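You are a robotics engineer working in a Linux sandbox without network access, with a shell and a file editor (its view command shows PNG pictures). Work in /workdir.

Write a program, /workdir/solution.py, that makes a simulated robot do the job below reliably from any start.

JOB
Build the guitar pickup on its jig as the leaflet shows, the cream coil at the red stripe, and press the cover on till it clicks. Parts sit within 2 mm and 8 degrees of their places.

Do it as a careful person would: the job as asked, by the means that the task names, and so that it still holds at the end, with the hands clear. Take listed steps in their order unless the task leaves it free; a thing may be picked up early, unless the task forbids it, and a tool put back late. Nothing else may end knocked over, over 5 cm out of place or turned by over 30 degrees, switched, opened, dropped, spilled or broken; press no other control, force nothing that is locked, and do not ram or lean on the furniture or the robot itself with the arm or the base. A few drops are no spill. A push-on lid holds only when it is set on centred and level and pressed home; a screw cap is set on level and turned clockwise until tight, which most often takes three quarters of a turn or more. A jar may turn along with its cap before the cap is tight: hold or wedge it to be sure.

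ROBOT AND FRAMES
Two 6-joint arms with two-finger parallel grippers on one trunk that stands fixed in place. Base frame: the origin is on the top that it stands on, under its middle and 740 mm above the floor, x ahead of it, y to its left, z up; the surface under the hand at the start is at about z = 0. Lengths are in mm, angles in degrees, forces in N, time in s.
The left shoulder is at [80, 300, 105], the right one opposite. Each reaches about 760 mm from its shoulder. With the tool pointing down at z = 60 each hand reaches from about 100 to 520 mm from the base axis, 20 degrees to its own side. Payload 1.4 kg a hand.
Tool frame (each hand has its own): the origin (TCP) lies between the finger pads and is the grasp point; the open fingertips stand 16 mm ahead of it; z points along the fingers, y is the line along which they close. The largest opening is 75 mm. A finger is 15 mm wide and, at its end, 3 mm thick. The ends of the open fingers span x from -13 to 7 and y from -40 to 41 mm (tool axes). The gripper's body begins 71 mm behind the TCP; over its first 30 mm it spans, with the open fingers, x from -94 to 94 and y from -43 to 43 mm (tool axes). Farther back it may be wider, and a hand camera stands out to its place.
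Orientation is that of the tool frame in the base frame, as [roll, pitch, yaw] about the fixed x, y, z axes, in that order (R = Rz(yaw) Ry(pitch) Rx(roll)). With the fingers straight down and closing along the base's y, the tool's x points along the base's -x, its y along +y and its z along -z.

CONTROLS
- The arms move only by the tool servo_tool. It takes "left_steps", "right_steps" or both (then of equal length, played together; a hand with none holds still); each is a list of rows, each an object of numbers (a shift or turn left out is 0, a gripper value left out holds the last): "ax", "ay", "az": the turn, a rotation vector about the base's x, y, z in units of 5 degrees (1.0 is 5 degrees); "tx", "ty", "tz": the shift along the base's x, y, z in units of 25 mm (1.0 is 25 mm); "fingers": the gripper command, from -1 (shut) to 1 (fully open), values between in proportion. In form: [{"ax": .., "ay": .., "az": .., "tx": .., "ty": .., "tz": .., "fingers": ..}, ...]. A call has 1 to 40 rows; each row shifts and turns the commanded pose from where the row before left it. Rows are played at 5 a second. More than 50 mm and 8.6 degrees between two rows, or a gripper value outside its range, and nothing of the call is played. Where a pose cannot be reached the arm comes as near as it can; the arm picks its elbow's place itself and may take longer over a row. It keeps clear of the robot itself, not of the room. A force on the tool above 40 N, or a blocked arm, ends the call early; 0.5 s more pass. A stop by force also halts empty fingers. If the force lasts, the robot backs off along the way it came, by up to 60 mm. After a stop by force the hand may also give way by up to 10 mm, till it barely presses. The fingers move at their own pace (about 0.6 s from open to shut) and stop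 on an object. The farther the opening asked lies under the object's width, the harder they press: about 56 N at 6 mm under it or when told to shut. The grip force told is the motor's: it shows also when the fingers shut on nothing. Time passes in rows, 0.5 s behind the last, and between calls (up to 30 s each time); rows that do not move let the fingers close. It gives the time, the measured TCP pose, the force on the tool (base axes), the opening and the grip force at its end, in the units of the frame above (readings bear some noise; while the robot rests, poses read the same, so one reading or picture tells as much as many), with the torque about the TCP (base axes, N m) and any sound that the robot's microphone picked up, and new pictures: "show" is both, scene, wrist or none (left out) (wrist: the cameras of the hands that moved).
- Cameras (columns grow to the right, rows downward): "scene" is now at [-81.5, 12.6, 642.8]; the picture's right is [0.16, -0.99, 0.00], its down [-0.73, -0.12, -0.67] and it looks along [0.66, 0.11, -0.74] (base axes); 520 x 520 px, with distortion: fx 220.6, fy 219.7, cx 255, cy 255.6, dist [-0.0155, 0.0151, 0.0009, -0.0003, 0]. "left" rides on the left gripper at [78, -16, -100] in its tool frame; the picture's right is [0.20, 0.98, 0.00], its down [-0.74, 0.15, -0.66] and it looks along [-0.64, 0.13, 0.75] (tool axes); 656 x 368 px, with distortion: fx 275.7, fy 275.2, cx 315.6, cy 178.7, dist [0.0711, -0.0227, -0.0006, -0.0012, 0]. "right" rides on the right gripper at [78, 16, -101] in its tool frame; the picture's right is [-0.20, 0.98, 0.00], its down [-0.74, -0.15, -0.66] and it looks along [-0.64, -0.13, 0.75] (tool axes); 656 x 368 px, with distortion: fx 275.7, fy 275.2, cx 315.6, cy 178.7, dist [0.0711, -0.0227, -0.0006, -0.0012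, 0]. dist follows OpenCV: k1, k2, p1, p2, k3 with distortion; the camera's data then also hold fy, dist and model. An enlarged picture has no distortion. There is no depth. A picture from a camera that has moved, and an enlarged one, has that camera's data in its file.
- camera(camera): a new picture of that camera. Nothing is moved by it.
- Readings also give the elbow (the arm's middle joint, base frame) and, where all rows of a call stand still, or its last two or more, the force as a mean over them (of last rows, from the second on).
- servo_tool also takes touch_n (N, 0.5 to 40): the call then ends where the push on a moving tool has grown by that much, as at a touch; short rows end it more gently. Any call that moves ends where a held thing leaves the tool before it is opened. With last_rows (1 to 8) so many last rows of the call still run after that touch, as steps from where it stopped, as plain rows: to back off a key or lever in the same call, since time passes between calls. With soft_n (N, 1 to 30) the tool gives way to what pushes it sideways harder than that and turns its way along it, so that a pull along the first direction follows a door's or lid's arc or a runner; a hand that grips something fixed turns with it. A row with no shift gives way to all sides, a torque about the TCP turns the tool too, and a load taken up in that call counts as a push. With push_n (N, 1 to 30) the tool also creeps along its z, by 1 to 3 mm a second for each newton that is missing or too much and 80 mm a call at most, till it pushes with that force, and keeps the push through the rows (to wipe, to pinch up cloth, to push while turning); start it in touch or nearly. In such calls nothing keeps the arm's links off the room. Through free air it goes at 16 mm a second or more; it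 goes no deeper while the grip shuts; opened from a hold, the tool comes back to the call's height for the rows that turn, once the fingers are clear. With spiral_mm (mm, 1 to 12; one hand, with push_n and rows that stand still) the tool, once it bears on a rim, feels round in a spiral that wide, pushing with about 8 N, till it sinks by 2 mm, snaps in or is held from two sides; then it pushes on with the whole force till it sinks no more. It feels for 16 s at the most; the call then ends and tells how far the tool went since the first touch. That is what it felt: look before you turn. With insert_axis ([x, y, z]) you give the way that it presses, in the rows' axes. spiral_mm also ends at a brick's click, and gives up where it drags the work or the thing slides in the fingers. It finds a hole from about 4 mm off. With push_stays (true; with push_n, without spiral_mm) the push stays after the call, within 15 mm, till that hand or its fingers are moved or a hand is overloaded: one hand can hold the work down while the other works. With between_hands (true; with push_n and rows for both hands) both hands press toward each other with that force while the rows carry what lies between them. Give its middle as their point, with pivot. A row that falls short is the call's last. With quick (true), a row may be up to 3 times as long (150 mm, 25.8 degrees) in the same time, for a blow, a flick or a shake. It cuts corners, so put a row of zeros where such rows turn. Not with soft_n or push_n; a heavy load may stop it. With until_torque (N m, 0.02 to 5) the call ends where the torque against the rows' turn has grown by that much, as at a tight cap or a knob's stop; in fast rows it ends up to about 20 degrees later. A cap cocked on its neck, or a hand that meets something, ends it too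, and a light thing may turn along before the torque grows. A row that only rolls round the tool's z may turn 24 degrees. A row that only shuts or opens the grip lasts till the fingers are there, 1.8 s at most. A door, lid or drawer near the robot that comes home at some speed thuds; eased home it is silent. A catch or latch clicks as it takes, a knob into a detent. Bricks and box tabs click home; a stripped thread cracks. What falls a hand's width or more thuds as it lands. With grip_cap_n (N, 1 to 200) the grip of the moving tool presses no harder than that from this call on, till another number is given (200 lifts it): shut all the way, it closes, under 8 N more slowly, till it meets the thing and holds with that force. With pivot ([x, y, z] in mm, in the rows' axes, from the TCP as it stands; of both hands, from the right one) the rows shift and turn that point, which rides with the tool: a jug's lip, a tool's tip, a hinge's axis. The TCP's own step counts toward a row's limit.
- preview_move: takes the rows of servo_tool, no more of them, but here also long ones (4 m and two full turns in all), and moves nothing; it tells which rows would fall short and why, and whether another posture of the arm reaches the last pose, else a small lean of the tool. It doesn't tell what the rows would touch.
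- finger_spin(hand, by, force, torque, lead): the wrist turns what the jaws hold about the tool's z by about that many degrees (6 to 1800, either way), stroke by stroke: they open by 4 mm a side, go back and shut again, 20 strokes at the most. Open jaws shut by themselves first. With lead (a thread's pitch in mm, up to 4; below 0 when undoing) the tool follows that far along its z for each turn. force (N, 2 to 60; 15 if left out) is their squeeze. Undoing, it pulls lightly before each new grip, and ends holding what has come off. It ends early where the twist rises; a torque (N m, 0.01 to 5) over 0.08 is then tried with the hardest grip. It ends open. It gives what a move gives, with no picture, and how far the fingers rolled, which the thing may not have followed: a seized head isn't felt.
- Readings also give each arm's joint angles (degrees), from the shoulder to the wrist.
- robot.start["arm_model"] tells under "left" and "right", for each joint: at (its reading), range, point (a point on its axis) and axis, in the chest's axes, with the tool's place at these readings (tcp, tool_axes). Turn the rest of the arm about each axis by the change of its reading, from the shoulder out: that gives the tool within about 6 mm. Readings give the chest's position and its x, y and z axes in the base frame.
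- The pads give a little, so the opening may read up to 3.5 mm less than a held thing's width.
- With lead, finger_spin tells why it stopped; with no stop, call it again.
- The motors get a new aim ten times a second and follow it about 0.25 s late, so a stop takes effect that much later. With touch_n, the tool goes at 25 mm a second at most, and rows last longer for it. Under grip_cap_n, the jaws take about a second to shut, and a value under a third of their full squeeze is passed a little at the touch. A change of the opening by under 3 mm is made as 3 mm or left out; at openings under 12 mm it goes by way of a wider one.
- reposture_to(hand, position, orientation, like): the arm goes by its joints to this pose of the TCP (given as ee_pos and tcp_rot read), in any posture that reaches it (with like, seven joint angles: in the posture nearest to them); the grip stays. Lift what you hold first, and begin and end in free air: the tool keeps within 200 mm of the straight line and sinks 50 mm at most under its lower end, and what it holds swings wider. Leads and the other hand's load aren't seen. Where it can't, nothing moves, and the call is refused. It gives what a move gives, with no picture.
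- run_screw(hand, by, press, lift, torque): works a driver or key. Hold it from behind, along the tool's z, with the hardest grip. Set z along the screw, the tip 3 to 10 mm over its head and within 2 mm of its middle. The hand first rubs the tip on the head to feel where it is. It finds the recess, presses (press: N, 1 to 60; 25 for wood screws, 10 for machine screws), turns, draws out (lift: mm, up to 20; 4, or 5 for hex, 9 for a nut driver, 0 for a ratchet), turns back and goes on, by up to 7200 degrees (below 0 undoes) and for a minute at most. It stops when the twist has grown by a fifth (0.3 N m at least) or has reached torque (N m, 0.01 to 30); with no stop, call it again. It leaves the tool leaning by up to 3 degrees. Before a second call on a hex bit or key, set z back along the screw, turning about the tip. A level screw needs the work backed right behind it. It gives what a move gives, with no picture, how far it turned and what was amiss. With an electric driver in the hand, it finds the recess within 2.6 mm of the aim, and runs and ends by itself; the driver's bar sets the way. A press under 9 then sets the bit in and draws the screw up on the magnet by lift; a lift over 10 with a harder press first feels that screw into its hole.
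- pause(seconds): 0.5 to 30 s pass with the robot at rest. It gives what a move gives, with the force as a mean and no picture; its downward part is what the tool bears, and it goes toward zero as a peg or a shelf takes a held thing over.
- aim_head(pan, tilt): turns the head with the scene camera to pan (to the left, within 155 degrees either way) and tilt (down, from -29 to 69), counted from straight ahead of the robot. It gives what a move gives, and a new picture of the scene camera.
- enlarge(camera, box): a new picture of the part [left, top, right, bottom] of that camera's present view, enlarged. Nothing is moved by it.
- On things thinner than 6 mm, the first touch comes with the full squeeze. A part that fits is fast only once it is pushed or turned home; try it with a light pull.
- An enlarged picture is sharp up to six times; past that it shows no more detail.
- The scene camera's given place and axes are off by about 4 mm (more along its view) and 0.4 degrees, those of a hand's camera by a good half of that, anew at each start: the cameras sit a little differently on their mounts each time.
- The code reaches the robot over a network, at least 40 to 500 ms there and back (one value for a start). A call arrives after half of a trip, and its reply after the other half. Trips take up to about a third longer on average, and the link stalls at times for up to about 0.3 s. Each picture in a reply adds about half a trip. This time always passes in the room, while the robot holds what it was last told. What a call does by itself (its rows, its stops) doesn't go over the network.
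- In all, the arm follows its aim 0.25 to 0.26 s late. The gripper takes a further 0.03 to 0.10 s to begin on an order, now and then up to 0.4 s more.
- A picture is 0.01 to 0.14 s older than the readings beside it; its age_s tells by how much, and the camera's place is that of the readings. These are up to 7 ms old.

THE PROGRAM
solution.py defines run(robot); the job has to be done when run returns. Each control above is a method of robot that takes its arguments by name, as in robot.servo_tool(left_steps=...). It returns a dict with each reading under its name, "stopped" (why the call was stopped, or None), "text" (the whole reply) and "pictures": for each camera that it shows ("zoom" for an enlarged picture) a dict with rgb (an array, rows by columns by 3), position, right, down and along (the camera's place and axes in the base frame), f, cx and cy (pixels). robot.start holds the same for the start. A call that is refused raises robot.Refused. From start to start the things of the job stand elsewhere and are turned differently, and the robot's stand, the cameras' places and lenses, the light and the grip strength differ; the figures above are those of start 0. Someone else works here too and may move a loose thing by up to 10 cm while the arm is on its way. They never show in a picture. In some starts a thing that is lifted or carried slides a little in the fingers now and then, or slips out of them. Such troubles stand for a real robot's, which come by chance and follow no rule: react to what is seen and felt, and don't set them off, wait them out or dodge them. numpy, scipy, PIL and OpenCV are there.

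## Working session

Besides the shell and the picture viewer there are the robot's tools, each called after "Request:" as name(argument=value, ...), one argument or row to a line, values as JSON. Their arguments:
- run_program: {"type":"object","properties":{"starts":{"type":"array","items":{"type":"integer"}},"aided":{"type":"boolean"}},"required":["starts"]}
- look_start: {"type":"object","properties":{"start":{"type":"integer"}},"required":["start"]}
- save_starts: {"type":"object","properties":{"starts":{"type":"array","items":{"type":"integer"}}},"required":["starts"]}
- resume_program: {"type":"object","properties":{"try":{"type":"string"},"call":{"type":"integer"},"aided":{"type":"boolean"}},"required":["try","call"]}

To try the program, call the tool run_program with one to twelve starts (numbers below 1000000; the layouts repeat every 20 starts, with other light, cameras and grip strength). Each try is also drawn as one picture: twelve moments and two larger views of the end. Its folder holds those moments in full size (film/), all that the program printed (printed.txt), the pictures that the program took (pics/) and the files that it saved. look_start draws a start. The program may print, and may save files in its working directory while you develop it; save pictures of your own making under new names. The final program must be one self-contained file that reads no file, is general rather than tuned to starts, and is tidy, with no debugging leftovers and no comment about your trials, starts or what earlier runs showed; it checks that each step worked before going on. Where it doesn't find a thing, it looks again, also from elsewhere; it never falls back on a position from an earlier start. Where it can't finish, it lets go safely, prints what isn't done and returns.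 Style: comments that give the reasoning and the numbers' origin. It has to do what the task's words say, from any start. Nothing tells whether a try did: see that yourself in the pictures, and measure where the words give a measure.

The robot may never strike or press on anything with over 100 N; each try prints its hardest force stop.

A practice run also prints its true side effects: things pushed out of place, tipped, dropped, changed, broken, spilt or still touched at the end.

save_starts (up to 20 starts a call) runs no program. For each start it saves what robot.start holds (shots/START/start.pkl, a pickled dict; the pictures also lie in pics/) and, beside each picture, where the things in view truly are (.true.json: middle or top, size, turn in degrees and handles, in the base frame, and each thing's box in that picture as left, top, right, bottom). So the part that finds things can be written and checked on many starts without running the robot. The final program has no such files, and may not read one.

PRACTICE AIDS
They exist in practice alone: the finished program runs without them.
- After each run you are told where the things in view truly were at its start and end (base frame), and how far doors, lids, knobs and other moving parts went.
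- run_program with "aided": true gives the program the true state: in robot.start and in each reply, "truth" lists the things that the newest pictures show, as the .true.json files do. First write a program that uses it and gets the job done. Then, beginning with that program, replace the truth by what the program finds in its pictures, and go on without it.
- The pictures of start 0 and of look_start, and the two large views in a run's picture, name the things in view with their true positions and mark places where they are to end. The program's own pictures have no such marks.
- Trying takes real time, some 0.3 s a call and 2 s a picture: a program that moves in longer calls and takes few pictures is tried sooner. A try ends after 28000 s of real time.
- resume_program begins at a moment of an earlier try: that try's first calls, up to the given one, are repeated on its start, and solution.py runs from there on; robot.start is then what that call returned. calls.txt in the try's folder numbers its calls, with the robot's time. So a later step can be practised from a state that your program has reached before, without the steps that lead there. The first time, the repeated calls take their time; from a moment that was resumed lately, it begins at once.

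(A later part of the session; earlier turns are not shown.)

```bash
cd /workdir; cat dev/src/c_view.py dev/src/d_arm.py
```

```text
# ---------------------------------------------------------------- pictures

class View(Body):
    """A picture without distortion. Its pose is the camera's: x right, y down, z ahead."""

    def __init__(self, picture):
        self.f, self.c = picture["f"], np.array([picture["cx"], picture["cy"]], float)
        rgb = np.ascontiguousarray(picture["rgb"], np.uint8)
        if picture.get("dist") is not None:
            K = np.array([[self.f, 0, self.c[0]], [0, picture["fy"], self.c[1]], [0, 0, 1]])
            square = K.copy()
            square[1, 1] = self.f
            maps = cv2.initUndistortRectifyMap(K, np.asarray(picture["dist"], float), None, square,
                                               rgb.shape[1::-1], cv2.CV_32FC1)
            rgb = cv2.remap(rgb, *maps, cv2.INTER_CUBIC, borderMode=cv2.BORDER_REPLICATE)
        self.rgb = rgb
        self.size = np.array(rgb.shape[1::-1])
        self.foreign = np.zeros(rgb.shape[:2], np.uint8)   # pixels known to show no part
        self.image = cv2.GaussianBlur(rgb.astype(np.float32), (0, 0), 0.7)
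        axes = np.array([picture["right"], picture["down"], picture["along"]], float).T
        self.told = pose(Rotation.from_matrix(axes).as_matrix(), picture["position"])
        super().__init__(self.told)

    def pixel(self, X):
        Y = carry(inv(self.T), X)
        return self.c + self.f * Y[..., :2] / np.maximum(Y[..., 2:], 1.0)

    def ray(self, uv):
        d = (np.asarray(uv, float) - self.c) / self.f
        return np.concatenate([d, np.ones_like(d[..., :1])], -1) @ self.T[:3, :3].T

    def on_level(self, uv, z):
        d = self.ray(uv)
        return self.T[:3, 3] + d * ((z - self.T[2, 3]) / d[..., 2])[..., None]

    def holds(self, uv, border=3):
        return np.all((uv >= border) & (uv < self.size - border), axis=-1)

    def sees(self, X, border=3):
        return self.holds(self.pixel(X), border) & ((X - self.p) @ self.T[:3, 2] > 30)

    def scale(self, X):
        """Pixels to the millimetre at that place."""
        return self.f / max(1.0, (X - self.T[:3, 3]) @ self.T[:3, 2])

    def shows(self, body):
        """Whether any of the body may lie in the picture."""
        depth = (body.p - self.p) @ self.T[:3, 2]
        r = 1.5 * body.shape.radius
        return depth > -r and (depth < r or self.holds(self.pixel(body.p), -r * self.f / (depth - r / 2)))

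    def box(self, X, least):
        """A box of the picture's own shape round these points, at least that wide."""
        uv = np.array([[0, 0], self.size]) if X is None else self.pixel(X).clip(0, self.size)
        share = min(1.0, max(least / self.size[0], *((np.ptp(uv, axis=0) + 8) / self.size)))
        corner = ((uv.min(0) + uv.max(0) - share * self.size) / 2).clip(0, (1 - share) * self.size)
        return [int(v) for v in np.r_[corner, corner + share * self.size]]

    def colours(self, uv, image=None):
        uv = np.asarray(uv, np.float32)
        flat = uv.reshape(-1, 2)
        pad = np.zeros((-len(flat) % 512, 2), np.float32)
        out = cv2.remap(self.image if image is None else image, np.r_[flat, pad].reshape(-1, 512, 2), None,
                        cv2.INTER_LINEAR, borderMode=cv2.BORDER_REPLICATE)
        return out.reshape(len(flat) + len(pad), -1)[:len(flat)].reshape(uv.shape[:-1] + (-1,))

    def cover(self, bodies, shrink=1):
        """Which pixels these bodies take up."""
        mask = np.zeros(np.round(self.size[::-1] / shrink).astype(int), np.uint8)
        for body in bodies:
            for _, _, corners in body.shape.solids:
                uv = ((self.pixel(carry(body.T, corners)) + 0.5) / shrink - 0.5).clip(-9999, 9999)
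                cv2.fillConvexPoly(mask, cv2.convexHull(np.round(uv).astype(np.int32)), 1)
        return mask

    def maps(self, shrink, blind=()):
        """Twelve maps from 0 to 1: how clearly an edge crosses each of eight directions, and the four
        colours. Where the blind bodies hide the view they tell nothing either way."""
        small = cv2.resize(self.image, None, fx=1 / shrink, fy=1 / shrink, interpolation=cv2.INTER_AREA)
        light = cv2.GaussianBlur(small, (0, 0), 1.5).mean(2) + DARK
        gx, gy = (cv2.Sobel(small, cv2.CV_32F, k, 1 - k) / 8 for k in (1, 0))
        xx, xy, yy = (cv2.GaussianBlur((a * b).mean(2), (0, 0), 0.6) / light ** 2
                      for a, b in ((gx, gx), (gx, gy), (gy, gy)))
        out = []
        for a in np.arange(8) * np.pi / 8:
            across = float(np.cos(2 * a)) * (xx - yy) + float(2 * np.sin(2 * a)) * xy
            out.append(np.maximum(across, 0) / (xx + yy + CLEAR_EDGE ** 2))
        out = np.array(out + colour_shares(small), np.float32)
        out[:, cv2.dilate(self.cover(blind, shrink), np.ones((3, 3))) > 0] = UNSEEN
        return out


def tints(rgb):
    """(redness, yellowness): log ratios of red to green and of green to blue, which shadows leave alone."""
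    c = np.log(rgb + 4.0)
    return c[..., 0] - c[..., 1], c[..., 1] - c[..., 2]


def colour_shares(rgb):
    """Grey has the tints (0.08, 0.07), wood (0.3, 0.45), the mats (-0.45, 0.3), the stripe (1.1, 0.15);
    the cameras' casts shift them by 0.06."""
    a, b = tints(rgb)
    green, red = soft(-a, 0.08, 0.25), soft(a - b, 0.3, 0.55)
    wood = soft(b, 0.2, 0.33) * (1 - green) * (1 - red)
    return [1 - wood - green - red, wood, green, red]


UNSEEN = 0.4         # a map's value where it sees nothing: between a miss and a match
DARK = 30.0          # grey levels added to the brightness that contrast is divided by: shadows are grainy
FAINT_EDGE = 0.008   # contrast per pixel that the grain alone seldom reaches
CLEAR_EDGE = 0.025   # contrast per pixel from which an edge counts in full


def seen_rows(view, body, screens=(), most=500, border=3):
    """The rows of the body's edge points that the view can show; screens are (body, margin) of what
    may stand in the way."""
    shape, T, E = body.shape, body.T, body.shape.edges
    eye = carry(inv(T), view.p)
    ray = unit(eye - E[:, :3])
    a, b = (ray * E[:, 6:9]).sum(1), (ray * E[:, 9:12]).sum(1)
    rows = np.flatnonzero(np.where(E[:, 13] > 0, a * b < 0, np.maximum(a, b) > 0.1))
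    X = carry(T, E[rows, :3])
    rows = rows[view.sees(X, border)]
    if len(rows) > most:
        rows = rows[np.linspace(0, len(rows) - 1, most).astype(int)]
    rows = rows[~shape.hides(eye, E[rows, :3], -0.08)]
    X = carry(T, E[rows, :3])
    keep = ~hidden(view, X, [screen for screen in screens if screen[0] is not body])
    return rows[keep]


def hidden(view, X, screens):
    out = np.zeros(len(X), bool)
    for body, margin in screens if len(X) else ():
        back = inv(body.T)
        out |= body.shape.hides(carry(back, view.p), carry(back, X), margin)
    return out


def projected(view, body, rows):
    """Pixels of these edge points, and their edges' normals in the picture."""
    T, E = body.T, body.shape.edges[rows]
    X = carry(T, E[:, :3])
    uv = view.pixel(X)
    return uv, unit(view.pixel(X + 0.2 * E[:, 3:6] @ T[:3, :3].T) - uv)[:, ::-1] * [1, -1]


def seen_edges(view, body, screens=(), most=500):
    rows = seen_rows(view, body, screens, most)
    return rows, *projected(view, body, rows)


def edges_near(view, uv, normal, reach):
    """The three best edges within reach pixels along each normal: (distances, clearness 0 to 1)."""
    s = np.arange(-np.ceil(reach) - 2, np.ceil(reach) + 2.1)
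    side = normal[:, ::-1] * [1, -1]
    P = uv[:, None, None] + s[None, :, None, None] * normal[:, None, None] \
        + np.array([-1.3, 0, 1.3])[None, None, :, None] * side[:, None, None]
    line = view.colours(P).mean(2)
    slope = norm(line[:, 2:] - line[:, :-2]) / (2 * 3 ** 0.5)
    lo, mid, hi = slope[:, :-2], slope[:, 1:-1], slope[:, 2:]
    contrast = mid / (line[:, 2:-2].mean(2) + DARK)
    clear = np.where((mid >= lo) & (mid > hi) & (contrast > FAINT_EDGE),
                     contrast ** 2 / (contrast ** 2 + CLEAR_EDGE ** 2), 0)
    where = s[2:-2] + 0.5 * (lo - hi) / np.minimum(lo - 2 * mid + hi, -1e-6)
    best = np.argsort(-clear * np.exp(-0.5 * (s[2:-2] / reach) ** 2), axis=1)[:, :3]
    return np.take_along_axis(where, best, 1), np.take_along_axis(clear, best, 1)


def seen_patches(view, body, screens, border=3):
    P = body.shape.patches
    X = carry(body.T, P[:, :3])
    keep = view.sees(X, border)
    keep[keep] = ~hidden(view, X[keep], [(body, -0.08)] + [screen for screen in screens if screen[0] is not body])
    return X[keep], P[keep, 3].astype(int)


def way_of(normal):
    """The edge map that shows edges with these normals."""
    return np.round(np.arctan2(normal[:, 1], normal[:, 0]) / (np.pi / 8)).astype(int) % 8


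def template(view, bodies, screens, most=150, border=3):
    """What the bodies should look like: (points, the map that each should be high in, weights)."""
    parts = [(np.zeros((0, 3)), np.zeros(0, int), np.zeros(0))]
    for body in bodies:
        rows = seen_rows(view, body, screens, most, border)
        way = way_of(projected(view, body, rows)[1])
        parts.append((carry(body.T, body.shape.edges[rows, :3]), way, body.shape.edges[rows, 12]))
        X, colour = seen_patches(view, body, screens, border)
        parts.append((X, colour, np.ones(len(X))))
    return [np.concatenate(part) for part in zip(*parts)]


def share_in_sight(view, body, screens):
    return template(view, [body], screens, 200)[2].sum() / (template(view, [body], (), 200)[2].sum() + 1e-6)


def shift_scores(maps, uv, which, weight, reach, shrink):
    """How well (0 to 1) a template fits the maps at each shift up to reach pixels."""
    r = int(np.ceil(reach / shrink))
    total = np.zeros((2 * r + 1, 2 * r + 1), np.float32)
    for k, (u, v), w in zip(which, np.round((uv + 0.5) / shrink - 0.5).astype(int), weight.tolist()):
        patch = maps[k, max(v - r, 0):max(v + r + 1, 0), max(u - r, 0):max(u + r + 1, 0)]
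        total[max(r - v, 0):, max(r - u, 0):][:patch.shape[0], :patch.shape[1]] += w * (patch - UNSEEN)
    return UNSEEN + total / max(weight.sum(), 1e-6)


def peaks(scores, most, least=0.0):
    """(score, column, row) of the highest local maxima."""
    v, u = np.nonzero((scores >= cv2.dilate(scores, np.ones((5, 5)))) & (scores > least))
    return [(float(scores[v[k], u[k]]), u[k], v[k]) for k in np.argsort(-scores[v, u])[:most]]


def spread(shift, tilt, yaw=None, height=None):
    """Covariance of a nudge from its standard deviations."""
    return np.diag(np.square([shift, shift, shift if height is None else height,
                              tilt, tilt, tilt if yaw is None else yaw])).astype(float)


class Fit:
    """Fits the poses of the free bodies to the pictures' edges by Gauss-Newton, and moves them there.

    free gives each body's covariance about the pose that it has in priors, or else has now; it may
    hold a view's carrier. sights are (view, body, screens), and reaches the search widths in pixels,
    one for each round. share and count then tell, for each body, what part of its visible edge the
    pictures confirm and how much is visible; cov has the free bodies' new covariances."""

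    def __init__(self, free, sights, reaches=(6, 4, 2.5, 2), priors=None):
        self.share, self.count, self.cov = defaultdict(float), defaultdict(float), dict(free)
        self.slot = {body: slice(6 * k, 6 * k + 6) for k, body in enumerate(free)}
        priors = {body: body.T for body in free} | (priors or {})
        stiff = block_diag(*(np.linalg.inv(cov) for cov in free.values()))
        if not sights:
            return
        for k, reach in enumerate(reaches):
            if k % 3 == 0:
                seen = [seen_rows(*sight) for sight in sights]
            terms = [self._terms(view, body, rows, reach) for (view, body, _), rows in zip(sights, seen)]
            slope, where, clear, weight, shared = (np.concatenate(part) for part in zip(*terms))
            if not len(slope):
                return
            first = np.flatnonzero(shared)
            away = np.concatenate([offset(body.T, priors[body]) for body in free])
            d = np.zeros(len(away))
            for width in (0.7 * reach, 0.5 * reach, 0.35 * reach, 0.35 * reach):
                miss = where - (slope @ d)[:, None]
                liking = clear / (1 + (miss / max(width, 0.6)) ** 2) ** 2
                pick = liking.argmax(1)[:, None]
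                miss, liking = (np.take_along_axis(x, pick, 1)[:, 0] for x in (miss, liking))
                w = weight * liking / max(1.2, width) ** 2
                # The points of one straight edge share an error, which more points do not average out.
                A = np.c_[slope, miss]
                sums = np.add.reduceat(A * w[:, None], first)
                N = (A.T * w) @ A - (sums.T / (np.add.reduceat(w, first) + shared[first] ** -2)) @ sums
                H = N[:-1, :-1] + stiff
                d += np.linalg.solve(H, N[:-1, -1] - stiff @ (away + d))
            for body, slot in self.slot.items():
                body.T = nudged(body.T, d[slot])
        cov = np.linalg.inv(H)
        self.cov = {body: cov[slot, slot] for body, slot in self.slot.items()}
        for (_, body, _), (slope, where, clear, weight, _) in zip(sights, terms):
            hit = np.minimum(1, 2 * clear) * np.exp(-0.5 * ((where - (slope @ d)[:, None]) / 0.8) ** 2)
            self.share[body] += weight @ hit.max(1)
            self.count[body] += weight.sum()
        for body, count in self.count.items():
            self.share[body] /= max(count, 1.0)

    def _terms(self, view, body, rows, reach):
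        """Per edge point: how the nudges move it across its edge, the edges near it, its weight and,
        at each edge's first point, the edge's own error in pixels (0.08 mm, more for a vague edge)."""
        slope, E = np.zeros((len(rows), 6 * len(self.slot))), body.shape.edges[rows]
        if not len(rows):
            return slope, np.zeros((0, 3)), np.zeros((0, 3)), np.zeros(0), np.zeros(0)
        uv, normal = projected(view, body, rows)
        X = carry(body.T, E[:, :3])
        Y = carry(inv(view.T), X)
        g = np.c_[normal, -(normal * Y[:, :2]).sum(1) / Y[:, 2]] * (view.f / Y[:, 2:]) @ view.T[:3, :3].T
        for mover, sign in ((body, 1), (view, -1), (view.carrier, -1)):
            if mover in self.slot:
                slope[:, self.slot[mover]] = sign * np.c_[g, np.radians(cross(X - mover.p, g))]
        shared = np.hypot(0.2, 0.08 / E[:, 12].clip(0.25, 1) * view.f / Y[:, 2]) * (np.diff(E[:, 14], prepend=-1) != 0)
        return slope, *edges_near(view, uv, normal, reach), E[:, 12], shared


def guesses(view, mover, cov, bodies, screens):
    """Poses of the mover, within cov of the present one, at which the bodies roughly fit the picture.

    A crowd of poses improves by differential evolution, on finer and finer maps."""
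    prior, sign, root = mover.T, 1 if mover in bodies else -1, np.linalg.cholesky(cov)
    # What rides with the camera stays in place in the picture, and so is masked there.
< truncated lines 292-328 >
... step * (crowd[b] - crowd[c] + (leaders - crowd) * (a % 2)[:, None])
            new_value = score(new)
            crowd, value = np.where((new_value > value)[:, None], new, crowd), np.maximum(new_value, value)
    order = np.argsort(-value)[:40]
    uv, out = pixels(crowd[order], X), []
    for k in range(len(order)):
        if value[order[k]] > value.max() - 0.05 and all(np.abs(uv[k] - uv[j]).mean() > 3 for j in out):
            out.append(k)
    return [nudged(prior, root @ crowd[order[k]]) for k in out[:3]] + [prior] * (sign > 0)


def agreement(view, bodies, screens, fit):
    """How much (0 to 1) of the fitted bodies' edges and colours the picture confirms."""
    hits, count = sum(fit.share[b] * fit.count[b] for b in bodies), sum(fit.count[b] for b in bodies)
    for body in bodies:
        X, colour = seen_patches(view, body, screens)
        if len(X):
            hits += np.array(colour_shares(view.colours(view.pixel(X))))[colour - GREY, np.arange(len(X))].sum()
            count += len(X)
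    return hits / max(count, 10)


def seek(view, mover, cov, bodies, screens, others=None):
    """Like Fit for one view, but from as far off as cov allows.

    The mover is the camera, its carrier or the one body; others are further free bodies."""
    priors, sights = {mover: mover.T}, [(view, body, screens) for body in bodies]
    starts, tried = guesses(view, mover, cov, bodies, screens), []
    for mover.T in starts if len(starts) > 1 else ():
        fit = Fit({mover: cov}, sights, (9, 6, 4, 2.5), priors)
        tried.append((agreement(view, bodies, screens, fit), mover.T))
    mover.T = max(tried, key=lambda t: t[0])[1] if tried else starts[0]
    return Fit({mover: cov} | (others or {}), sights, (4, 2.5, 2) if tried else (8, 5, 3.5, 2.5, 2, 2), priors)
# ---------------------------------------------------------------- an arm

JOINTS = [0, 1, 3, 4, 5, 6]   # the readings' third joint is a dummy
BASE, SHOULDER, ELBOW, PITCH, YAW, ROLL = range(6)
OPEN = 75.0
MAST = np.array([10, 0])      # where the scene camera's mast stands


class Trouble(Exception):
    """A step did not work; the table has to be looked over before the next try."""


def tool_down(yaw=0.0, lean=0.0):
    """Fingers down, closing along the base's y turned by yaw; a lean above 0 lowers the camera."""
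    return turn([0, 0, 180 + yaw]) @ turn([180, 0, 0]) @ turn([0, -lean, 0])


def row_of(d):
    return dict(zip(("tx", "ty", "tz", "ax", "ay", "az"), d / np.repeat([25, 5], 3)))


class Arm(Body):
    """One arm, driven joint by joint. T is the tool's true pose, as well as it is known.

    The true joint angles differ from the read ones by bias, which the hand's camera keeps up to date."""

    def __init__(self, robot, hand):
        super().__init__(np.eye(4))
        self.robot, self.hand = robot, hand
        model, chest = robot.start["arm_model"][hand], np.array(robot.start["chest position"]).round()
        self.axes = unit(np.array(model["axis"])[JOINTS])
        self.points = np.array(model["point"])[JOINTS] + chest
        self.zero, self.limits = np.array(model["at"])[JOINTS], np.array(model["range"])[JOINTS]
        self.home = pose(Rotation.from_matrix(np.array(model["tool_axes"]).T).as_matrix(), model["tcp"] + chest)
        self.bias, self.doubt = np.zeros(6), np.eye(6) * 1.5 ** 2
        # The friction bands in degrees: [for a push, for a pulse][going up in angle, going down][joint].
        self.band = np.tile([[[0.7, 1.4, 0.9, 0.7, 0.7, 0.7]], [[0.8, 1.8, 1.0, 0.8, 0.8, 0.75]]], (1, 2, 1))
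        self.fingers = [Body(np.eye(4), shape, self) for shape in FINGERS]
        self.palm = Body(np.eye(4), PALM, self)
        self.held, self.taken, self.width, self.pictures = None, None, 0.0, 0
        self.adrift, self.clicked = False, False
        self.q = np.array(robot.start[hand + "_joint angles"])[JOINTS]
        self.note(robot.start)
        self.aim = self.q.copy()
        self.lens = View(robot.start["pictures"][hand])
        self.told_mount = inv(self.chain(self.q)[0]) @ self.lens.told
        self.mount = self.told_mount

    def frames(self, q):
        """The tool's pose at these joint angles, and each joint's axis and a point on it."""
        T, axes, points = np.eye(4), [], []
        for axis, point, by in zip(self.axes, self.points, q - self.zero):
            axes.append(T[:3, :3] @ axis)
            points.append(carry(T, point))
            R = turn(axis * by)
            T = T @ pose(R, point - R @ point)
        return T @ self.home, np.array(axes), np.array(points)

    def chain(self, q):
        """The tool's pose at these joint angles, and its nudge per degree of each joint."""
        T, axes, points = self.frames(q)
        return T, np.r_[np.radians(cross(axes, T[:3, 3] - points)).T, axes.T]

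    def solve(self, T, q):
        """The joint angles near q that give pose T, or None."""
        for _ in range(25):
            now, J = self.chain(q)
            step = np.linalg.lstsq(J, offset(T, now), rcond=1e-5)[0]
            q = q + step * min(1.0, 25 / max(np.abs(step).max(), 1e-9))
            if np.abs(step).max() < 2e-3:
                return q if norm(offset(T, now)) < 0.1 else None
        return None

    def posture(self, T, margin=3.0):
        """True joint angles for pose T with the elbow up and that margin to all limits, or None."""
        out = T[:2, 3] - self.points[BASE, :2]
        q = np.array([np.degrees(np.arctan2(out[1], out[0])) * self.axes[BASE, 2], 20, 90, 60, 90, 0])
        now, J = self.chain(q)
        q[5] = np.clip(offset(T, now)[3:] @ J[3:, 5], -150, 150)
        q = self.solve(T, q)
        if q is None or np.minimum(q - self.bias - self.limits[:, 0], self.limits[:, 1] - q + self.bias).min() < margin:
            return None
        return q

    def room(self, q):
        """How far the hand is from where the robot would stop it, to keep clear of its upper arm, its column
        and the camera's mast. The distances were fitted to what preview_move allows; they hold for the read angles."""
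        T, _, points = self.frames(q - self.bias)
        upper, column = points[[SHOULDER, ELBOW]], points[BASE] * [1, 1, 0] + np.outer((0, 70), EZ)
        body, nose, camera, tcp = carry(T, [(-44, 0, -50), (-44, 0, 0), (78, self.mount[1, 3], -160), (0, 0, 0)])
        return min(beside(body, *upper) - 115, beside(nose, *upper) - 92, beside(camera, *upper) - 77,
                   beside(body, *column) - 146, beside(tcp, *column) - 96, norm(body[:2] - MAST) - 146)

    def note(self, reply):
        """Takes a reply's readings. The pose is read finer than the joint angles, so they come from it."""
        h, before = self.hand, self.q
        R = Rotation.from_euler("xyz", reply[h + "_tcp_rot"], degrees=True).as_matrix()
        self.q = np.array(reply[h + "_joint angles"])[JOINTS]
        self.read(pose(R, reply[h + "_ee_pos"]))
        self.opening, self.time = reply[h + "_grip_width"], reply["t"]
        heard = " ".join(line for line in reply["text"].splitlines() if line.startswith("heard"))
        self.clicked |= "snap" in heard or "click" in heard
        if heard: log('HEARD', heard)  #D
        for side, finger in zip(SIGNS, self.fingers):
            finger.link = at(y=side * max(self.opening, 0) / 2)
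        # The bias drifts with the posture; the readings are good to 0.06 degrees; the base's gears have play.
        gone = np.abs(self.q - before)
        self.doubt += np.eye(6) * (min(0.012 * gone.max(), 0.6) ** 2 + 0.05 ** 2)
        self.doubt[BASE, BASE] += (0.3 * (gone[BASE] > 0.15) + min(0.012 * gone[BASE], 0.6)) ** 2
        return reply

    def read(self, T):
        q = self.solve(T, self.q)
        self.q = self.q if q is None else q
        self.T, self.J = self.chain(self.q + self.bias)

    def play(self, aims, opening=None, **options):
        """One row for each of these joint aims, or more where a row would be too long."""
        rows, ends, todo = [], [self.aim], list(aims)[::-1]
        while todo:
            d = offset(self.chain(todo[-1])[0], self.chain(ends[-1])[0])
            if norm(d[:3]) > 49 or norm(d[3:]) > 8.5:
                todo.append((todo[-1] + ends[-1]) / 2)
            else:
                ends.append(np.array(todo.pop()))
                rows.append(row_of(d))
        if opening is not None:
            rows[0]["fingers"] = 2 * opening / OPEN - 1
        for k in range(0, len(rows), 40):
            reply = self.note(self.robot.servo_tool(**{self.hand + "_steps": rows[k:k + 40]}, **options))
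            self.aim = ends[min(k + 40, len(rows))]
            # Friction leaves a joint 3 degrees off at the most; more means that the robot has held it back.
            astray = np.abs(self.q - self.aim).max() > 5 and "push_n" not in options
            if reply["stopped"] or astray:
                log('STOPPED', reply['stopped'], self.opening, reply[self.hand + '_force'], self.q - self.aim, reply['text'][:300] if astray else '')  #D
                self.resync()
                raise Trouble(reply["stopped"] or "the arm has not followed")
        if self.held and not self.holds():
            raise Trouble("the part has slipped out")
        return reply

    def holds(self):
        return self.opening > self.width / 2

    def steps(self, a, b, shift=35.0, spin=7.5):
        """Joint aims from a to b, about that many mm and degrees apart at the most."""
        d = self.chain((a + b) / 2)[1] @ (b - a)
        n = int(max(1, np.ceil(max(norm(d[:3]) / shift, norm(d[3:]) / spin, np.abs(b - a).max() / 11))))
        return [a + (b - a) * k / n for k in range(1, n + 1)]

    def resync(self):
        """A stopped call leaves the motors' aim unknown; an absolute move to the present pose sets it."""
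        T = self.chain(self.q)[0]
        self.aim = self.q.copy()
        try:
            self.note(self.robot.reposture_to(
                hand=self.hand, position=T[:3, 3].tolist(), like=np.insert(self.q, 2, 0).tolist(),
                orientation=Rotation.from_matrix(T[:3, :3]).as_euler("xyz", degrees=True).tolist()))
        except self.robot.Refused:
            log('RESYNC REFUSED')  #D
            self.adrift = True
        else:
            self.adrift = False

    def lead(self, way, brief=False):
        """How far the aim has to lead each joint, the way that it is to go, before friction lets go."""
        return np.sign(way) * self.band[np.broadcast_to(brief, 6).astype(int), (way < 0).astype(int), range(6)]

    def follow(self, path, opening=None):
        """Goes through these true joint angles, with the aim leading by most of the friction."""
        aims, before = [], self.q
        for q in path:
            q = q - self.bias
            way = np.where(np.abs(q - before) > 0.3, q - before, 0)
            aims += [step + 0.8 * self.lead(way) for step in self.steps(before, q)]
            before = q
        return self.play(aims + [aims[-1], before], opening)

    def nudge(self, dq, pace=0.8, learn=True, together=False):
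        """Moves the joints by dq, pace degrees a row. A joint follows a brief pulse by half of what exceeds
        its friction band and a longer push by all of it; the bands are learned from what nudges achieve."""
        q, brief = self.q, np.abs(dq) < 0.55
        if together:
            brief[:] = brief.all()
        # A joint that is to stay keeps its aim, or it would creep on under its load.
        start, lead = np.where(dq, q, self.aim), self.lead(dq, brief)
        end = start + dq + (dq != 0) * (self.band[0, 0] - self.band[0, 1]) / 2
        n = 0 if brief.all() else int(np.ceil(np.abs(dq).max() / pace))
        aims = [start + ~brief * (lead + dq * min(1, k / n)) for k in range(1, n + 2) if n]
        if dq[brief].any():
            aims.append(np.where(brief, start + lead + 2 * dq, end))
        reply = self.play(aims + [end])
        short = (dq - (self.q - q)) * np.sign(dq) * np.where(brief, 2, 1)
        for j in np.flatnonzero(dq) if learn else ():
            k = int(brief[j]), int(dq[j] < 0), j
            self.band[k] = np.clip(self.band[k] + np.clip(0.5 * short[j], -0.3, 0.3), 0.2, 3.0 if j == SHOULDER else 2.0)
        log('   nudge', dq, 'got', self.q - q);note_band(self, q, dq, brief, lead, learn)  #D
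        return reply

    def grip(self, opening, **options):
        return self.play([self.aim] * 3, opening, **options)

    def trust(self, cov):
        """Takes over the pose T that a picture has corrected, with its covariance."""
        q = self.solve(self.T, self.q + self.bias)
        if q is not None:
            back = np.linalg.inv(self.J)
            self.bias, self.doubt = q - self.q, 2 * back @ cov @ back.T
        self.T, self.J = self.chain(self.q + self.bias)

    def rise(self, q, link=np.eye(4)):
        """Joint steps that lift a point of the hand by 1 mm. The shoulder does it alone where its arc is
        steep, for the other joints then stay stuck and the path is known; else the wrist helps. Close to
        the base the shoulder has no lever, and the hand backs off along its own axis."""
        T, J = self.chain(q)
        J = np.r_[J[:3] + np.radians(cross(J[3:].T, T[:3, :3] @ link[:3, 3])).T, J[3:]]
        out = (T[:3, 3] - self.points[BASE]) * [1, 1, 0]
        radial, v = unit(out) @ J[:3], np.zeros(6)
        if norm(out) < 140:
            team = [SHOULDER, ELBOW, PITCH]
            v[team] = np.linalg.solve([radial[team], J[2, team], np.ones(3)], [unit(out) @ T[:3, 2] / T[2, 2], 1, 0])
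        else:
            team, slope = [SHOULDER, PITCH], radial[SHOULDER] / J[2, SHOULDER]
            v[team] = np.linalg.solve([radial[team], J[2, team]], [slope if abs(slope) < 0.33 else 0, 1])
        return np.where(np.abs(v) < 1e-6, 0, v)

    def picture(self, points=None, least=110):
        """An enlarged picture round these points; all of the view without any."""
        self.lens.T = self.T @ self.mount
        view = View(self.robot.enlarge(camera=self.hand, box=self.lens.box(points, least))["pictures"]["zoom"])
        # Where the camera is told to sit on the hand is averaged, for each reading is noisy by 0.3 mm.
        self.pictures += 1
        told = inv(self.chain(self.q)[0]) @ view.told
        self.told_mount = nudged(self.told_mount, offset(told, self.told_mount) / min(self.pictures + 1, 25))
        self.read(view.told @ inv(self.told_mount))
        view.carrier, view.link = self, self.mount
        return view

    def calibrate(self):
        """Finds how the camera sits on the hand (off by 2.5 mm, 0.25 degrees) from the open fingers."""
        view = self.picture(carry(self.T, np.r_[rect(30, 96, -12, x=-9), rect(14, 90, TIP + 4)]))
        fit = seek(view, view, spread(2.5, 0.25), self.fingers, ())
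        self.mount = view.link
        log('mount', self.hand, offset(self.mount, self.told_mount), [round(fit.share[f], 2) for f in self.fingers])  #D
        return min(fit.share[finger] for finger in self.fingers) > 0.4
```

```bash
cd /workdir; cat dev/src/e_things.py dev/src/f_plan.py; sed -n 288,330p dev/src/c_view.py
```

```text
# ---------------------------------------------------------------- kinds of things

HALF_TURNS = [at(), at(yaw=180)]
FLIP = pose(turn([180, 0, 0]))
ANY_SIDE_UP = HALF_TURNS + [T @ FLIP for T in HALF_TURNS]
UPRIGHT, SIDEWAYS, OVERTURNED = [(0, 0, 0)], [(90, 0, 0), (-90, 0, 0)], [(180, 0, 0)]
PROPPED = [(17, 0, 0), (-17, 0, 0), (0, 17, 0), (0, -17, 0)]   # with one side or end on a board's edge


def rests(*groups, step=6, span=180):
    """For each group, the orientations of a thing that is tipped by one of its turns and then faces any way."""
    return [[turn(yaw * EZ) @ turn(face) for face in faces for yaw in range(0, span, step)] for faces in groups]


class Kind:
    """What is the same for all things of a kind.

    rests are the orientations that it is looked for in, and alike the turns that leave it looking the
    same. box is the part that the fingers may take (sizes, and the height of its top), grips are the
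    axes that they may close along with a cost for each, and depths how far down they go, the best first."""

    def __init__(self, shape, rests, alike=(np.eye(4),), box=None, grips=(), depths=(), colours=(None,)):
        self.shape, self.rests, self.alike, self.grips, self.depths = shape, rests, alike, grips, depths
        self.colours = colours
        if box:
            self.half = np.array(box[:3]) / 2
            self.middle = (box[3] - self.half[2]) * EZ


def bar(length, width, height, depths, colour):
    return Kind(Shape(1.0).block(length, width, -height / 2, height / 2), rests(UPRIGHT, SIDEWAYS[:1], PROPPED[2:]),
                ANY_SIDE_UP, (length, width, height, height / 2), ((1, 0), (0, 3), (2, 0.5)), depths, [colour])


JIG, COIL_BOARD, POLE_BOARD = (Kind(shape, rests(UPRIGHT, span=360))
                               for shape in (jig_shape(), coil_board_shape(), pole_board_shape()))
BASEPLATE = Kind(baseplate_shape(), rests(UPRIGHT, PROPPED, OVERTURNED), HALF_TURNS,
                 (68, 36, 6.8, 1.9), ((1, 0), (0, 4)), (9, 6.5, 4.5))
MAGNET = bar(58, 12.3, 5.85, (4.0, 3.0), "grey")
SPACER = bar(56, 4, 5.85, (3.2, 2.6), "wood")
BOBBIN = Kind(bobbin_shape(), rests(UPRIGHT, PROPPED, SIDEWAYS[:1]), ANY_SIDE_UP,
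              (66.7, 17.3, 11.04, 5.52), ((0, 0), (1, 0.5), (2, 0.5)), (10.3, 8, 5), ("cream", "black"))
COVER = Kind(cover_shape(), rests(UPRIGHT, PROPPED, SIDEWAYS + OVERTURNED), HALF_TURNS,
             (71, 39, 19.54, 9.77), ((1, 0), (2, 0.5), (0, 6)), (10, 6.5, 4))
POLE = Kind(pole_shape(), [[np.eye(3)]] + rests(SIDEWAYS[:1], step=12) + rests([(27, 0, 0)], step=30, span=360),
            [at(yaw=yaw) @ T for yaw in range(0, 360, 15) for T in (at(), FLIP)],
            (4.76, 4.76, 18, 9), ((1, 0), (2, 2)), (6, 8, 4.2), ("silver", "gold"))


class Thing(Body):
    """A thing on the table. cov is how well its pose is known, sure how certainly it is there at all, and
    checked whether a hand's camera has seen it. A steady one serves as a landmark."""

    def __init__(self, kind, T, steady=False):
        super().__init__(T, kind.shape)
        self.kind, self.steady, self.colour, self.sure, self.checked = kind, steady, None, 1.0, False
        self.cov, self.share = spread(2.5, 0.7, 3, 0.4), 0.0


class Seat:
    """Where a part belongs: at link on its parent.

    The part waits hover mm over its seat, clear of its neighbours, till its way down is true within
    play mm at the height aim, where it first has to fit. Below the height caught it is sure to have
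    entered. drops are the heights over the seat at which it may be let go, each with a cost."""

    def __init__(self, name, kind, colour, parent, link, hover=0, aim=0, play=0, caught=0, drops=((0, 0),)):
        self.name, self.kind, self.colour, self.parent, self.link = name, kind, colour, parent, link
        self.hover, self.aim, self.play, self.caught, self.drops = hover, aim, play, caught, drops
        self.part, self.tries, self.searches = None, 0, 0

    @property
    def T(self):
        return self.parent.part.T @ self.link

    def supports(self):
        """The parts under this seat."""
        return [seat.part for seat in (self.parent, self.parent.parent) if seat and not seat.part.steady]

    def goals(self):
        return [(raised(self.T, drop), cost) for drop, cost in self.drops]

    def error(self, part):
        """How far the part is from sitting here: (mm, degrees)."""
        poses = [part.T @ T for T in part.kind.alike]
        tilt = min(angle(T[:3, 2], self.T[:3, 2]) if part.kind is POLE else norm(offset(T, self.T)[3:]) for T in poses)
        return norm(part.p - self.T[:3, 3]), tilt

    def takes(self, part):
        """Only a close look tells the colour of a doubtful sighting."""
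        return part.kind is self.kind and (part.colour == self.colour or part.sure < LIKELY and not part.checked)

    def holds(self, part):
        """The task allows 2 mm and 8 degrees; the rest is left for the error of the measurement."""
        return np.all(np.less(self.error(part), (1.4, 5)))


def seats_on(jig):
    """The seats in the leaflet's order. Each play is about half of what the lead-ins catch."""
    root = Seat("jig", JIG, None, None, at())
    root.part = jig
    # The plate rests on the jig's block; its legs meet the block 9.6 mm above that, its ears the pins at 5.7.
    plate = Seat("baseplate", BASEPLATE, None, root, at(z=33.2), 13, 5.5, 0.65, 3.5)
    # The bars pass the brass pins (10.75 mm high) and are caught by studs (2.1 mm high).
    seats = [plate, Seat("magnet", MAGNET, "grey", plate, at(z=2.93), 13, 1.5, 0.6, 1.4)]
    # Only the studs' side of a spacer's slot (12.25 to 16.85) has a lead-in, so the aim leans that way.
    seats += [Seat("spacer", SPACER, "wood", plate, at(y=14.45 * k, z=2.93), 13, 1.7, 0.4, 1.0) for k in SIGNS]
    # The pins' points stand 4.9 mm over the bars that the coils lie on. The way down bends toward the
    # robot, so the near coil goes first.
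    coils = {colour: Seat(colour + " coil", BOBBIN, colour, plate, at(y=y, z=11.4), 14, 4, 0.5, 3.0)
             for colour, y in (("cream", -9), ("black", 9))}
    seats += coils.values()
    # A pole stands on the plate, 16.9 mm under the mouth of its hole; once it is in, it slides down.
    for metal, coil in (("silver", "cream"), ("gold", "black")):
        seats += [Seat(metal + " pole", POLE, metal, coils[coil], at(x=x, z=-2.4), 21, 16.0, 0.38, 15.9,
                       ((12, 0), (13.7, 1.5))) for x in HOLES]
    # The cover's rim comes to lie on the coils; its foot passes them from 18.7 mm up, the plate's rim from 3.7.
    return seats + [Seat("cover", COVER, None, plate, at(z=8.8), 23, 17, 0.45, 5.0)]
# ---------------------------------------------------------------- choosing a grip

def finger_points(side):
    """Points round one finger, closer together toward its tip."""
    out = []
    for back in (0, 2, 4.5, 7, 10, 14, 19, 27, 36, 60, 87):
        width, thick = 11 + 0.92 * min(back, 36.5), np.interp(back, (0, 27.3, 36.5, 87), (3.2, 8.15, 11.7, 28))
        for x in FINGER_EDGE - np.linspace(0, width, int(width / (2.2 + back / 12)) + 2):
            out += [(x, side * y, TIP - back) for y in (0.4, thick)]
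    return np.array(out)


FINGER_POINTS = [finger_points(side) for side in SIGNS]
# The gripper's body as the manual gives it, the wrist behind it, and the camera's box on either side.
BULK = np.array([(x, y, -71.0) for x in np.linspace(-94, 8, 9) for y in np.linspace(-48, 48, 9)]
                + [(x, y, z) for x in (-94, -44, 8) for y in (-48, 0, 48) for z in (-101, -160, -240)]
                + [(x, y, z) for x in (62, 78, 94) for y in np.linspace(-30, 30, 6) for z in (-85, -115)])
TIPS = at(z=TIP)


def hand_points(opening):
    """Points on the hand, and how much room each needs beyond the fingertips' own: errors of 1.5 degrees
    grow with the distance from the tips, and the bulk's points lie far apart."""
    X = np.concatenate([P + side * opening / 2 * EY for side, P in zip(SIGNS, FINGER_POINTS)] + [BULK])
    need = 0.026 * norm(X * [1, 0, 1] - TIP * EZ)
    need[-len(BULK):] += 4
    return X, need


def clearance(X, bodies):
    """Distance of points from the table and the bodies."""
    return np.min([X[:, 2]] + [body.gap(X) for body in bodies], axis=0)


def pose_cost(arm, T, opening, bodies, lenience=0.0):
    """What it costs to come down to this pose of the tool, or None where that can't be done."""
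    X, need = hand_points(opening)
    need -= lenience
    if (clearance(carry(T, X), bodies) - need).min() < 0:
        return None
    q = arm.posture(T)
    if q is None or q[ELBOW] < 14 or (own := arm.room(q)) < -5 * lenience:
        return None
    # The way in is checked from 1.5 mm up, so that the surface under the tips doesn't count as tight.
    v = arm.rise(q, TIPS)
    room = min((clearance(carry(arm.chain(q + h * v)[0], X), bodies) - need).min() for h in (1.5, 8, 18))
    if room < 0.5:
        return None
    to_limits = np.minimum(q - arm.limits[:, 0], arm.limits[:, 1] - q)
    # A stretched arm has the most friction, and the wrist has to follow the shoulder near the base.
    return (2 * max(0, 1.9 - room) + 0.4 * max(0, 15 - own) + 0.25 * np.maximum(0, 12 - to_limits).sum()
            + 0.05 * max(0, 50 - q[ELBOW]) + 0.004 * abs(q[ROLL]))


class Grip:
    """A way to take a part: the tool's pose on it (link), its width there, and the opening on the way."""

    def __init__(self, link, width, opening, depth, cost):
        self.link, self.width, self.opening, self.cost = link, width, opening, cost
        self.slack = float(np.clip(depth / 4, 0.8, 1.5))   # by how much the depth may be missed
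        self.arm, self.lenience = None, 0.0

    def settled(self, part, link):
        """The part's pose in the tool, once the closing pads have centred it and turned it to lie flat."""
        R, middle = link[:3, :3], carry(link, part.kind.middle)
        if part.kind is POLE:
            R = turn(np.degrees(cross(R[:, 2], unit(R[:, 2] * [1, 0, 1])))) @ R
        elif self.width < 60:   # a coil's round ends leave it as it is
            R = turn(np.degrees(cross(R @ self.link[:3, 1], EY))) @ R
        return pose(R, middle * [1, 0, 1] - R @ part.kind.middle)


LEANS = (0, 8, -8, 16, -16, 24, -24, 30, -30, 35, -35, 40)


def grips_of(part):
    """The ways to take the part as it lies, the handiest first."""
    kind, out = part.kind, []
    R = part.T[:3, :3]
    frames = [R]
    if kind in (MAGNET, SPACER) and not lies_flat(R) and abs(R[2, 0]) < 0.1:
        frames.insert(0, levelled(R))   # the closing pads right a bar that has rolled
    if kind is POLE:
        across = unit(cross(R[:, 2], EZ)) if abs(R[2, 2]) < 0.999 else EY
        R = np.c_[cross(across, R[:, 2]), across, R[:, 2]]
        frames = [R @ turn(yaw * EZ) for yaw in range(0, 180, 15)] if abs(R[2, 2]) > 0.7 else [R]
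    middle = carry(part.T, kind.middle)
    for R, (axis, axis_cost), side in itertools.product(frames, kind.grips, SIGNS):
        top = int(np.abs(R[2]).argmax())
        if axis == top or abs(R[2, axis]) > 0.55:
            continue
        up, y = R[:, top] * np.sign(R[2, top]), side * R[:, axis]
        x = cross(y, -up)
        width, height, length = 2 * kind.half[[axis, top, 3 - axis - top]]
        depths = [d for d in kind.depths if d < height + 5 * (kind is BASEPLATE)]
        # Along a part that is short the tips may stand off its middle a little, along a long one more.
        shifts = (0, 3, -3) if length < 17.5 else (0, 3, -3, 6, -6) if length < 30 else (0, 10, -10)
        best = -2 if length < 5 else 0   # a standing pole shows best from near the fingers' straight edge
        for lean, (k, depth), shift, spare in itertools.product(LEANS, enumerate(depths), shifts, (3.5, 2)):
            tool = np.c_[x, y, -up] @ turn([0, -lean, 0])
            # With a lean, one corner of the tip is the lowest: that goes to the depth, nearer the middle.
            corner = FINGER_EDGE * np.clip(lean / 16, -1, 1)
            low = middle + up * (height / 2 - depth) + x * (shift + 0.5 * corner + best * (not shift))
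            p = low - tool @ [corner, 0, TIP] + up * (FINGER_EDGE - abs(corner)) * abs(np.sin(np.radians(lean)))
            cost = axis_cost + abs(lean) / 16 + 0.7 * k + abs(shift) / 3 + (3.5 - spare) / 2
            out.append(Grip(inv(part.T) @ pose(tool, p), width, min(OPEN, width + 2 * spare), depth, cost))
    return sorted(out, key=lambda grip: grip.cost)


def best_place(arm, kind, link, width, goals, bodies, lenience=0.0):
    """(cost, goal, the goal's like pose) of the best way to set down a part that the tool holds at link."""
    best = None
    for goal, extra in goals:
        if best and best[0] <= extra + 0.3:
            break
        for alike in kind.alike:
            T = goal @ alike @ link
            cost = pose_cost(arm, T, width + 3, bodies, lenience) if T[2, 2] < -0.45 else None
            if cost is not None:
                cost += extra + angle(T[:3, 2], -EZ) / 30
                if best is None or cost < best[0]:
                    best = cost, goal, alike
    return best


def plan(arms, part, goals, bodies, failed, lenience=0.0):
    """The best grip with which some arm takes the part and sets it down at one of the goals, or None.

    goals are (pose, cost), the cheapest first. Grips like the failed poses of the tool cost more."""
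    best, least, good = None, np.inf, 0
    others = [body for body in bodies if body is not part]
    arms = [arm for arm in arms if norm((part.p - arm.points[BASE])[:2]) < 620]
    for grip in grips_of(part):
        if grip.cost > least or good >= 10:
            break
        if not any((goal @ alike @ grip.link)[2, 2] < -0.45 for goal, _ in goals for alike in part.kind.alike[:4]):
            continue
        T = part.T @ grip.link
        repeats = sum(norm(d[:3]) < 8 and norm(d[3:]) < 20 for d in (offset(T, other) for other in failed))
        for arm in arms:
            cost = pose_cost(arm, T, grip.opening, others + [part], lenience)
            if cost is None or (cost := cost + grip.cost + 2 * repeats ** 2) >= least:
                continue
            place = best_place(arm, part.kind, grip.link, grip.width, goals, others, lenience)
            if place:
                good += not repeats
                if cost + place[0] < least:
                    best, least, grip.arm, grip.lenience = grip, cost + place[0], arm, lenience
    return best

    A crowd of poses improves by differential evolution, on finer and finer maps."""
    prior, sign, root = mover.T, 1 if mover in bodies else -1, np.linalg.cholesky(cov)
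    # What rides with the camera stays in place in the picture, and so is masked there.
    blind = [body for body, _ in screens if view.carrier is body.carrier is not None and body not in bodies]
    screens = [screen for screen in screens if screen[0] not in blind]
    rng = np.random.default_rng(0)
    crowd = np.zeros((1, 6))

    def pixels(Z, X):
        d, back = sign * Z @ root.T, view.T[:3, :3].T
        R = back @ Rotation.from_rotvec(d[:, 3:], degrees=True).as_matrix()
        shift = ((d[:, :3] + prior[:3, 3] - view.p) @ back.T) if sign > 0 else \
            (R @ d[:, :3, None])[..., 0] + back @ (prior[:3, 3] - view.p)
        Y = R.astype(np.float32) @ (X - prior[:3, 3]).T.astype(np.float32) + shift[..., None].astype(np.float32)
        return Y[:, :2] * (view.f / np.maximum(Y[:, 2:], 10)) + view.c[:, None].astype(np.float32)

    X = template(view, bodies, screens, 20)[0]
    reach = 2.5 * np.median(pixels(rng.normal(0, 1.3, (40, 6)), X).std(0).max(0)) if len(X) > 5 else 0
    if reach < 5:
        return [prior]
    X, which, weight = template(view, bodies, screens, 150, -0.6 * min(reach, 60))
    some = rng.permutation(len(X))[:400]
    X, which, weight = X[some], which[some], (weight[some] / weight[some].sum()).astype(np.float32)
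    for shrink in [k for k in (8, 4) if k < reach / 3] + [2]:
        maps = np.pad(view.maps(shrink, blind), ((0, 0), (1, 1), (1, 1)), constant_values=UNSEEN)

        def score(Z):
            u, v = ((pixels(Z, X) + 0.5) / shrink + 1).astype(np.int32).transpose(1, 0, 2)
            found = maps[which, v.clip(0, maps.shape[1] - 1), u.clip(0, maps.shape[2] - 1)]
            return found @ weight - 0.002 * np.square(Z).sum(1)

        crowd = np.r_[crowd[:70], rng.normal(0, 1, (1200, 6)) * rng.uniform(0.5, 1.6, (1200, 1))]
        value = score(crowd)
        order = np.argsort(-value)[:120]
        crowd, value = crowd[order], value[order]
        for _ in range(10):
            a, b, c = rng.integers(len(crowd), size=(3, len(crowd)))
            leaders = crowd[np.argsort(-value)[a // 4]]
            step = rng.uniform(0.2, 0.8, (len(crowd), 1))
            new = crowd + step * (crowd[b] - crowd[c] + (leaders - crowd) * (a % 2)[:, None])
            new_value = score(new)
            crowd, value = np.where((new_value > value)[:, None], new, crowd), np.maximum(new_value, value)
```

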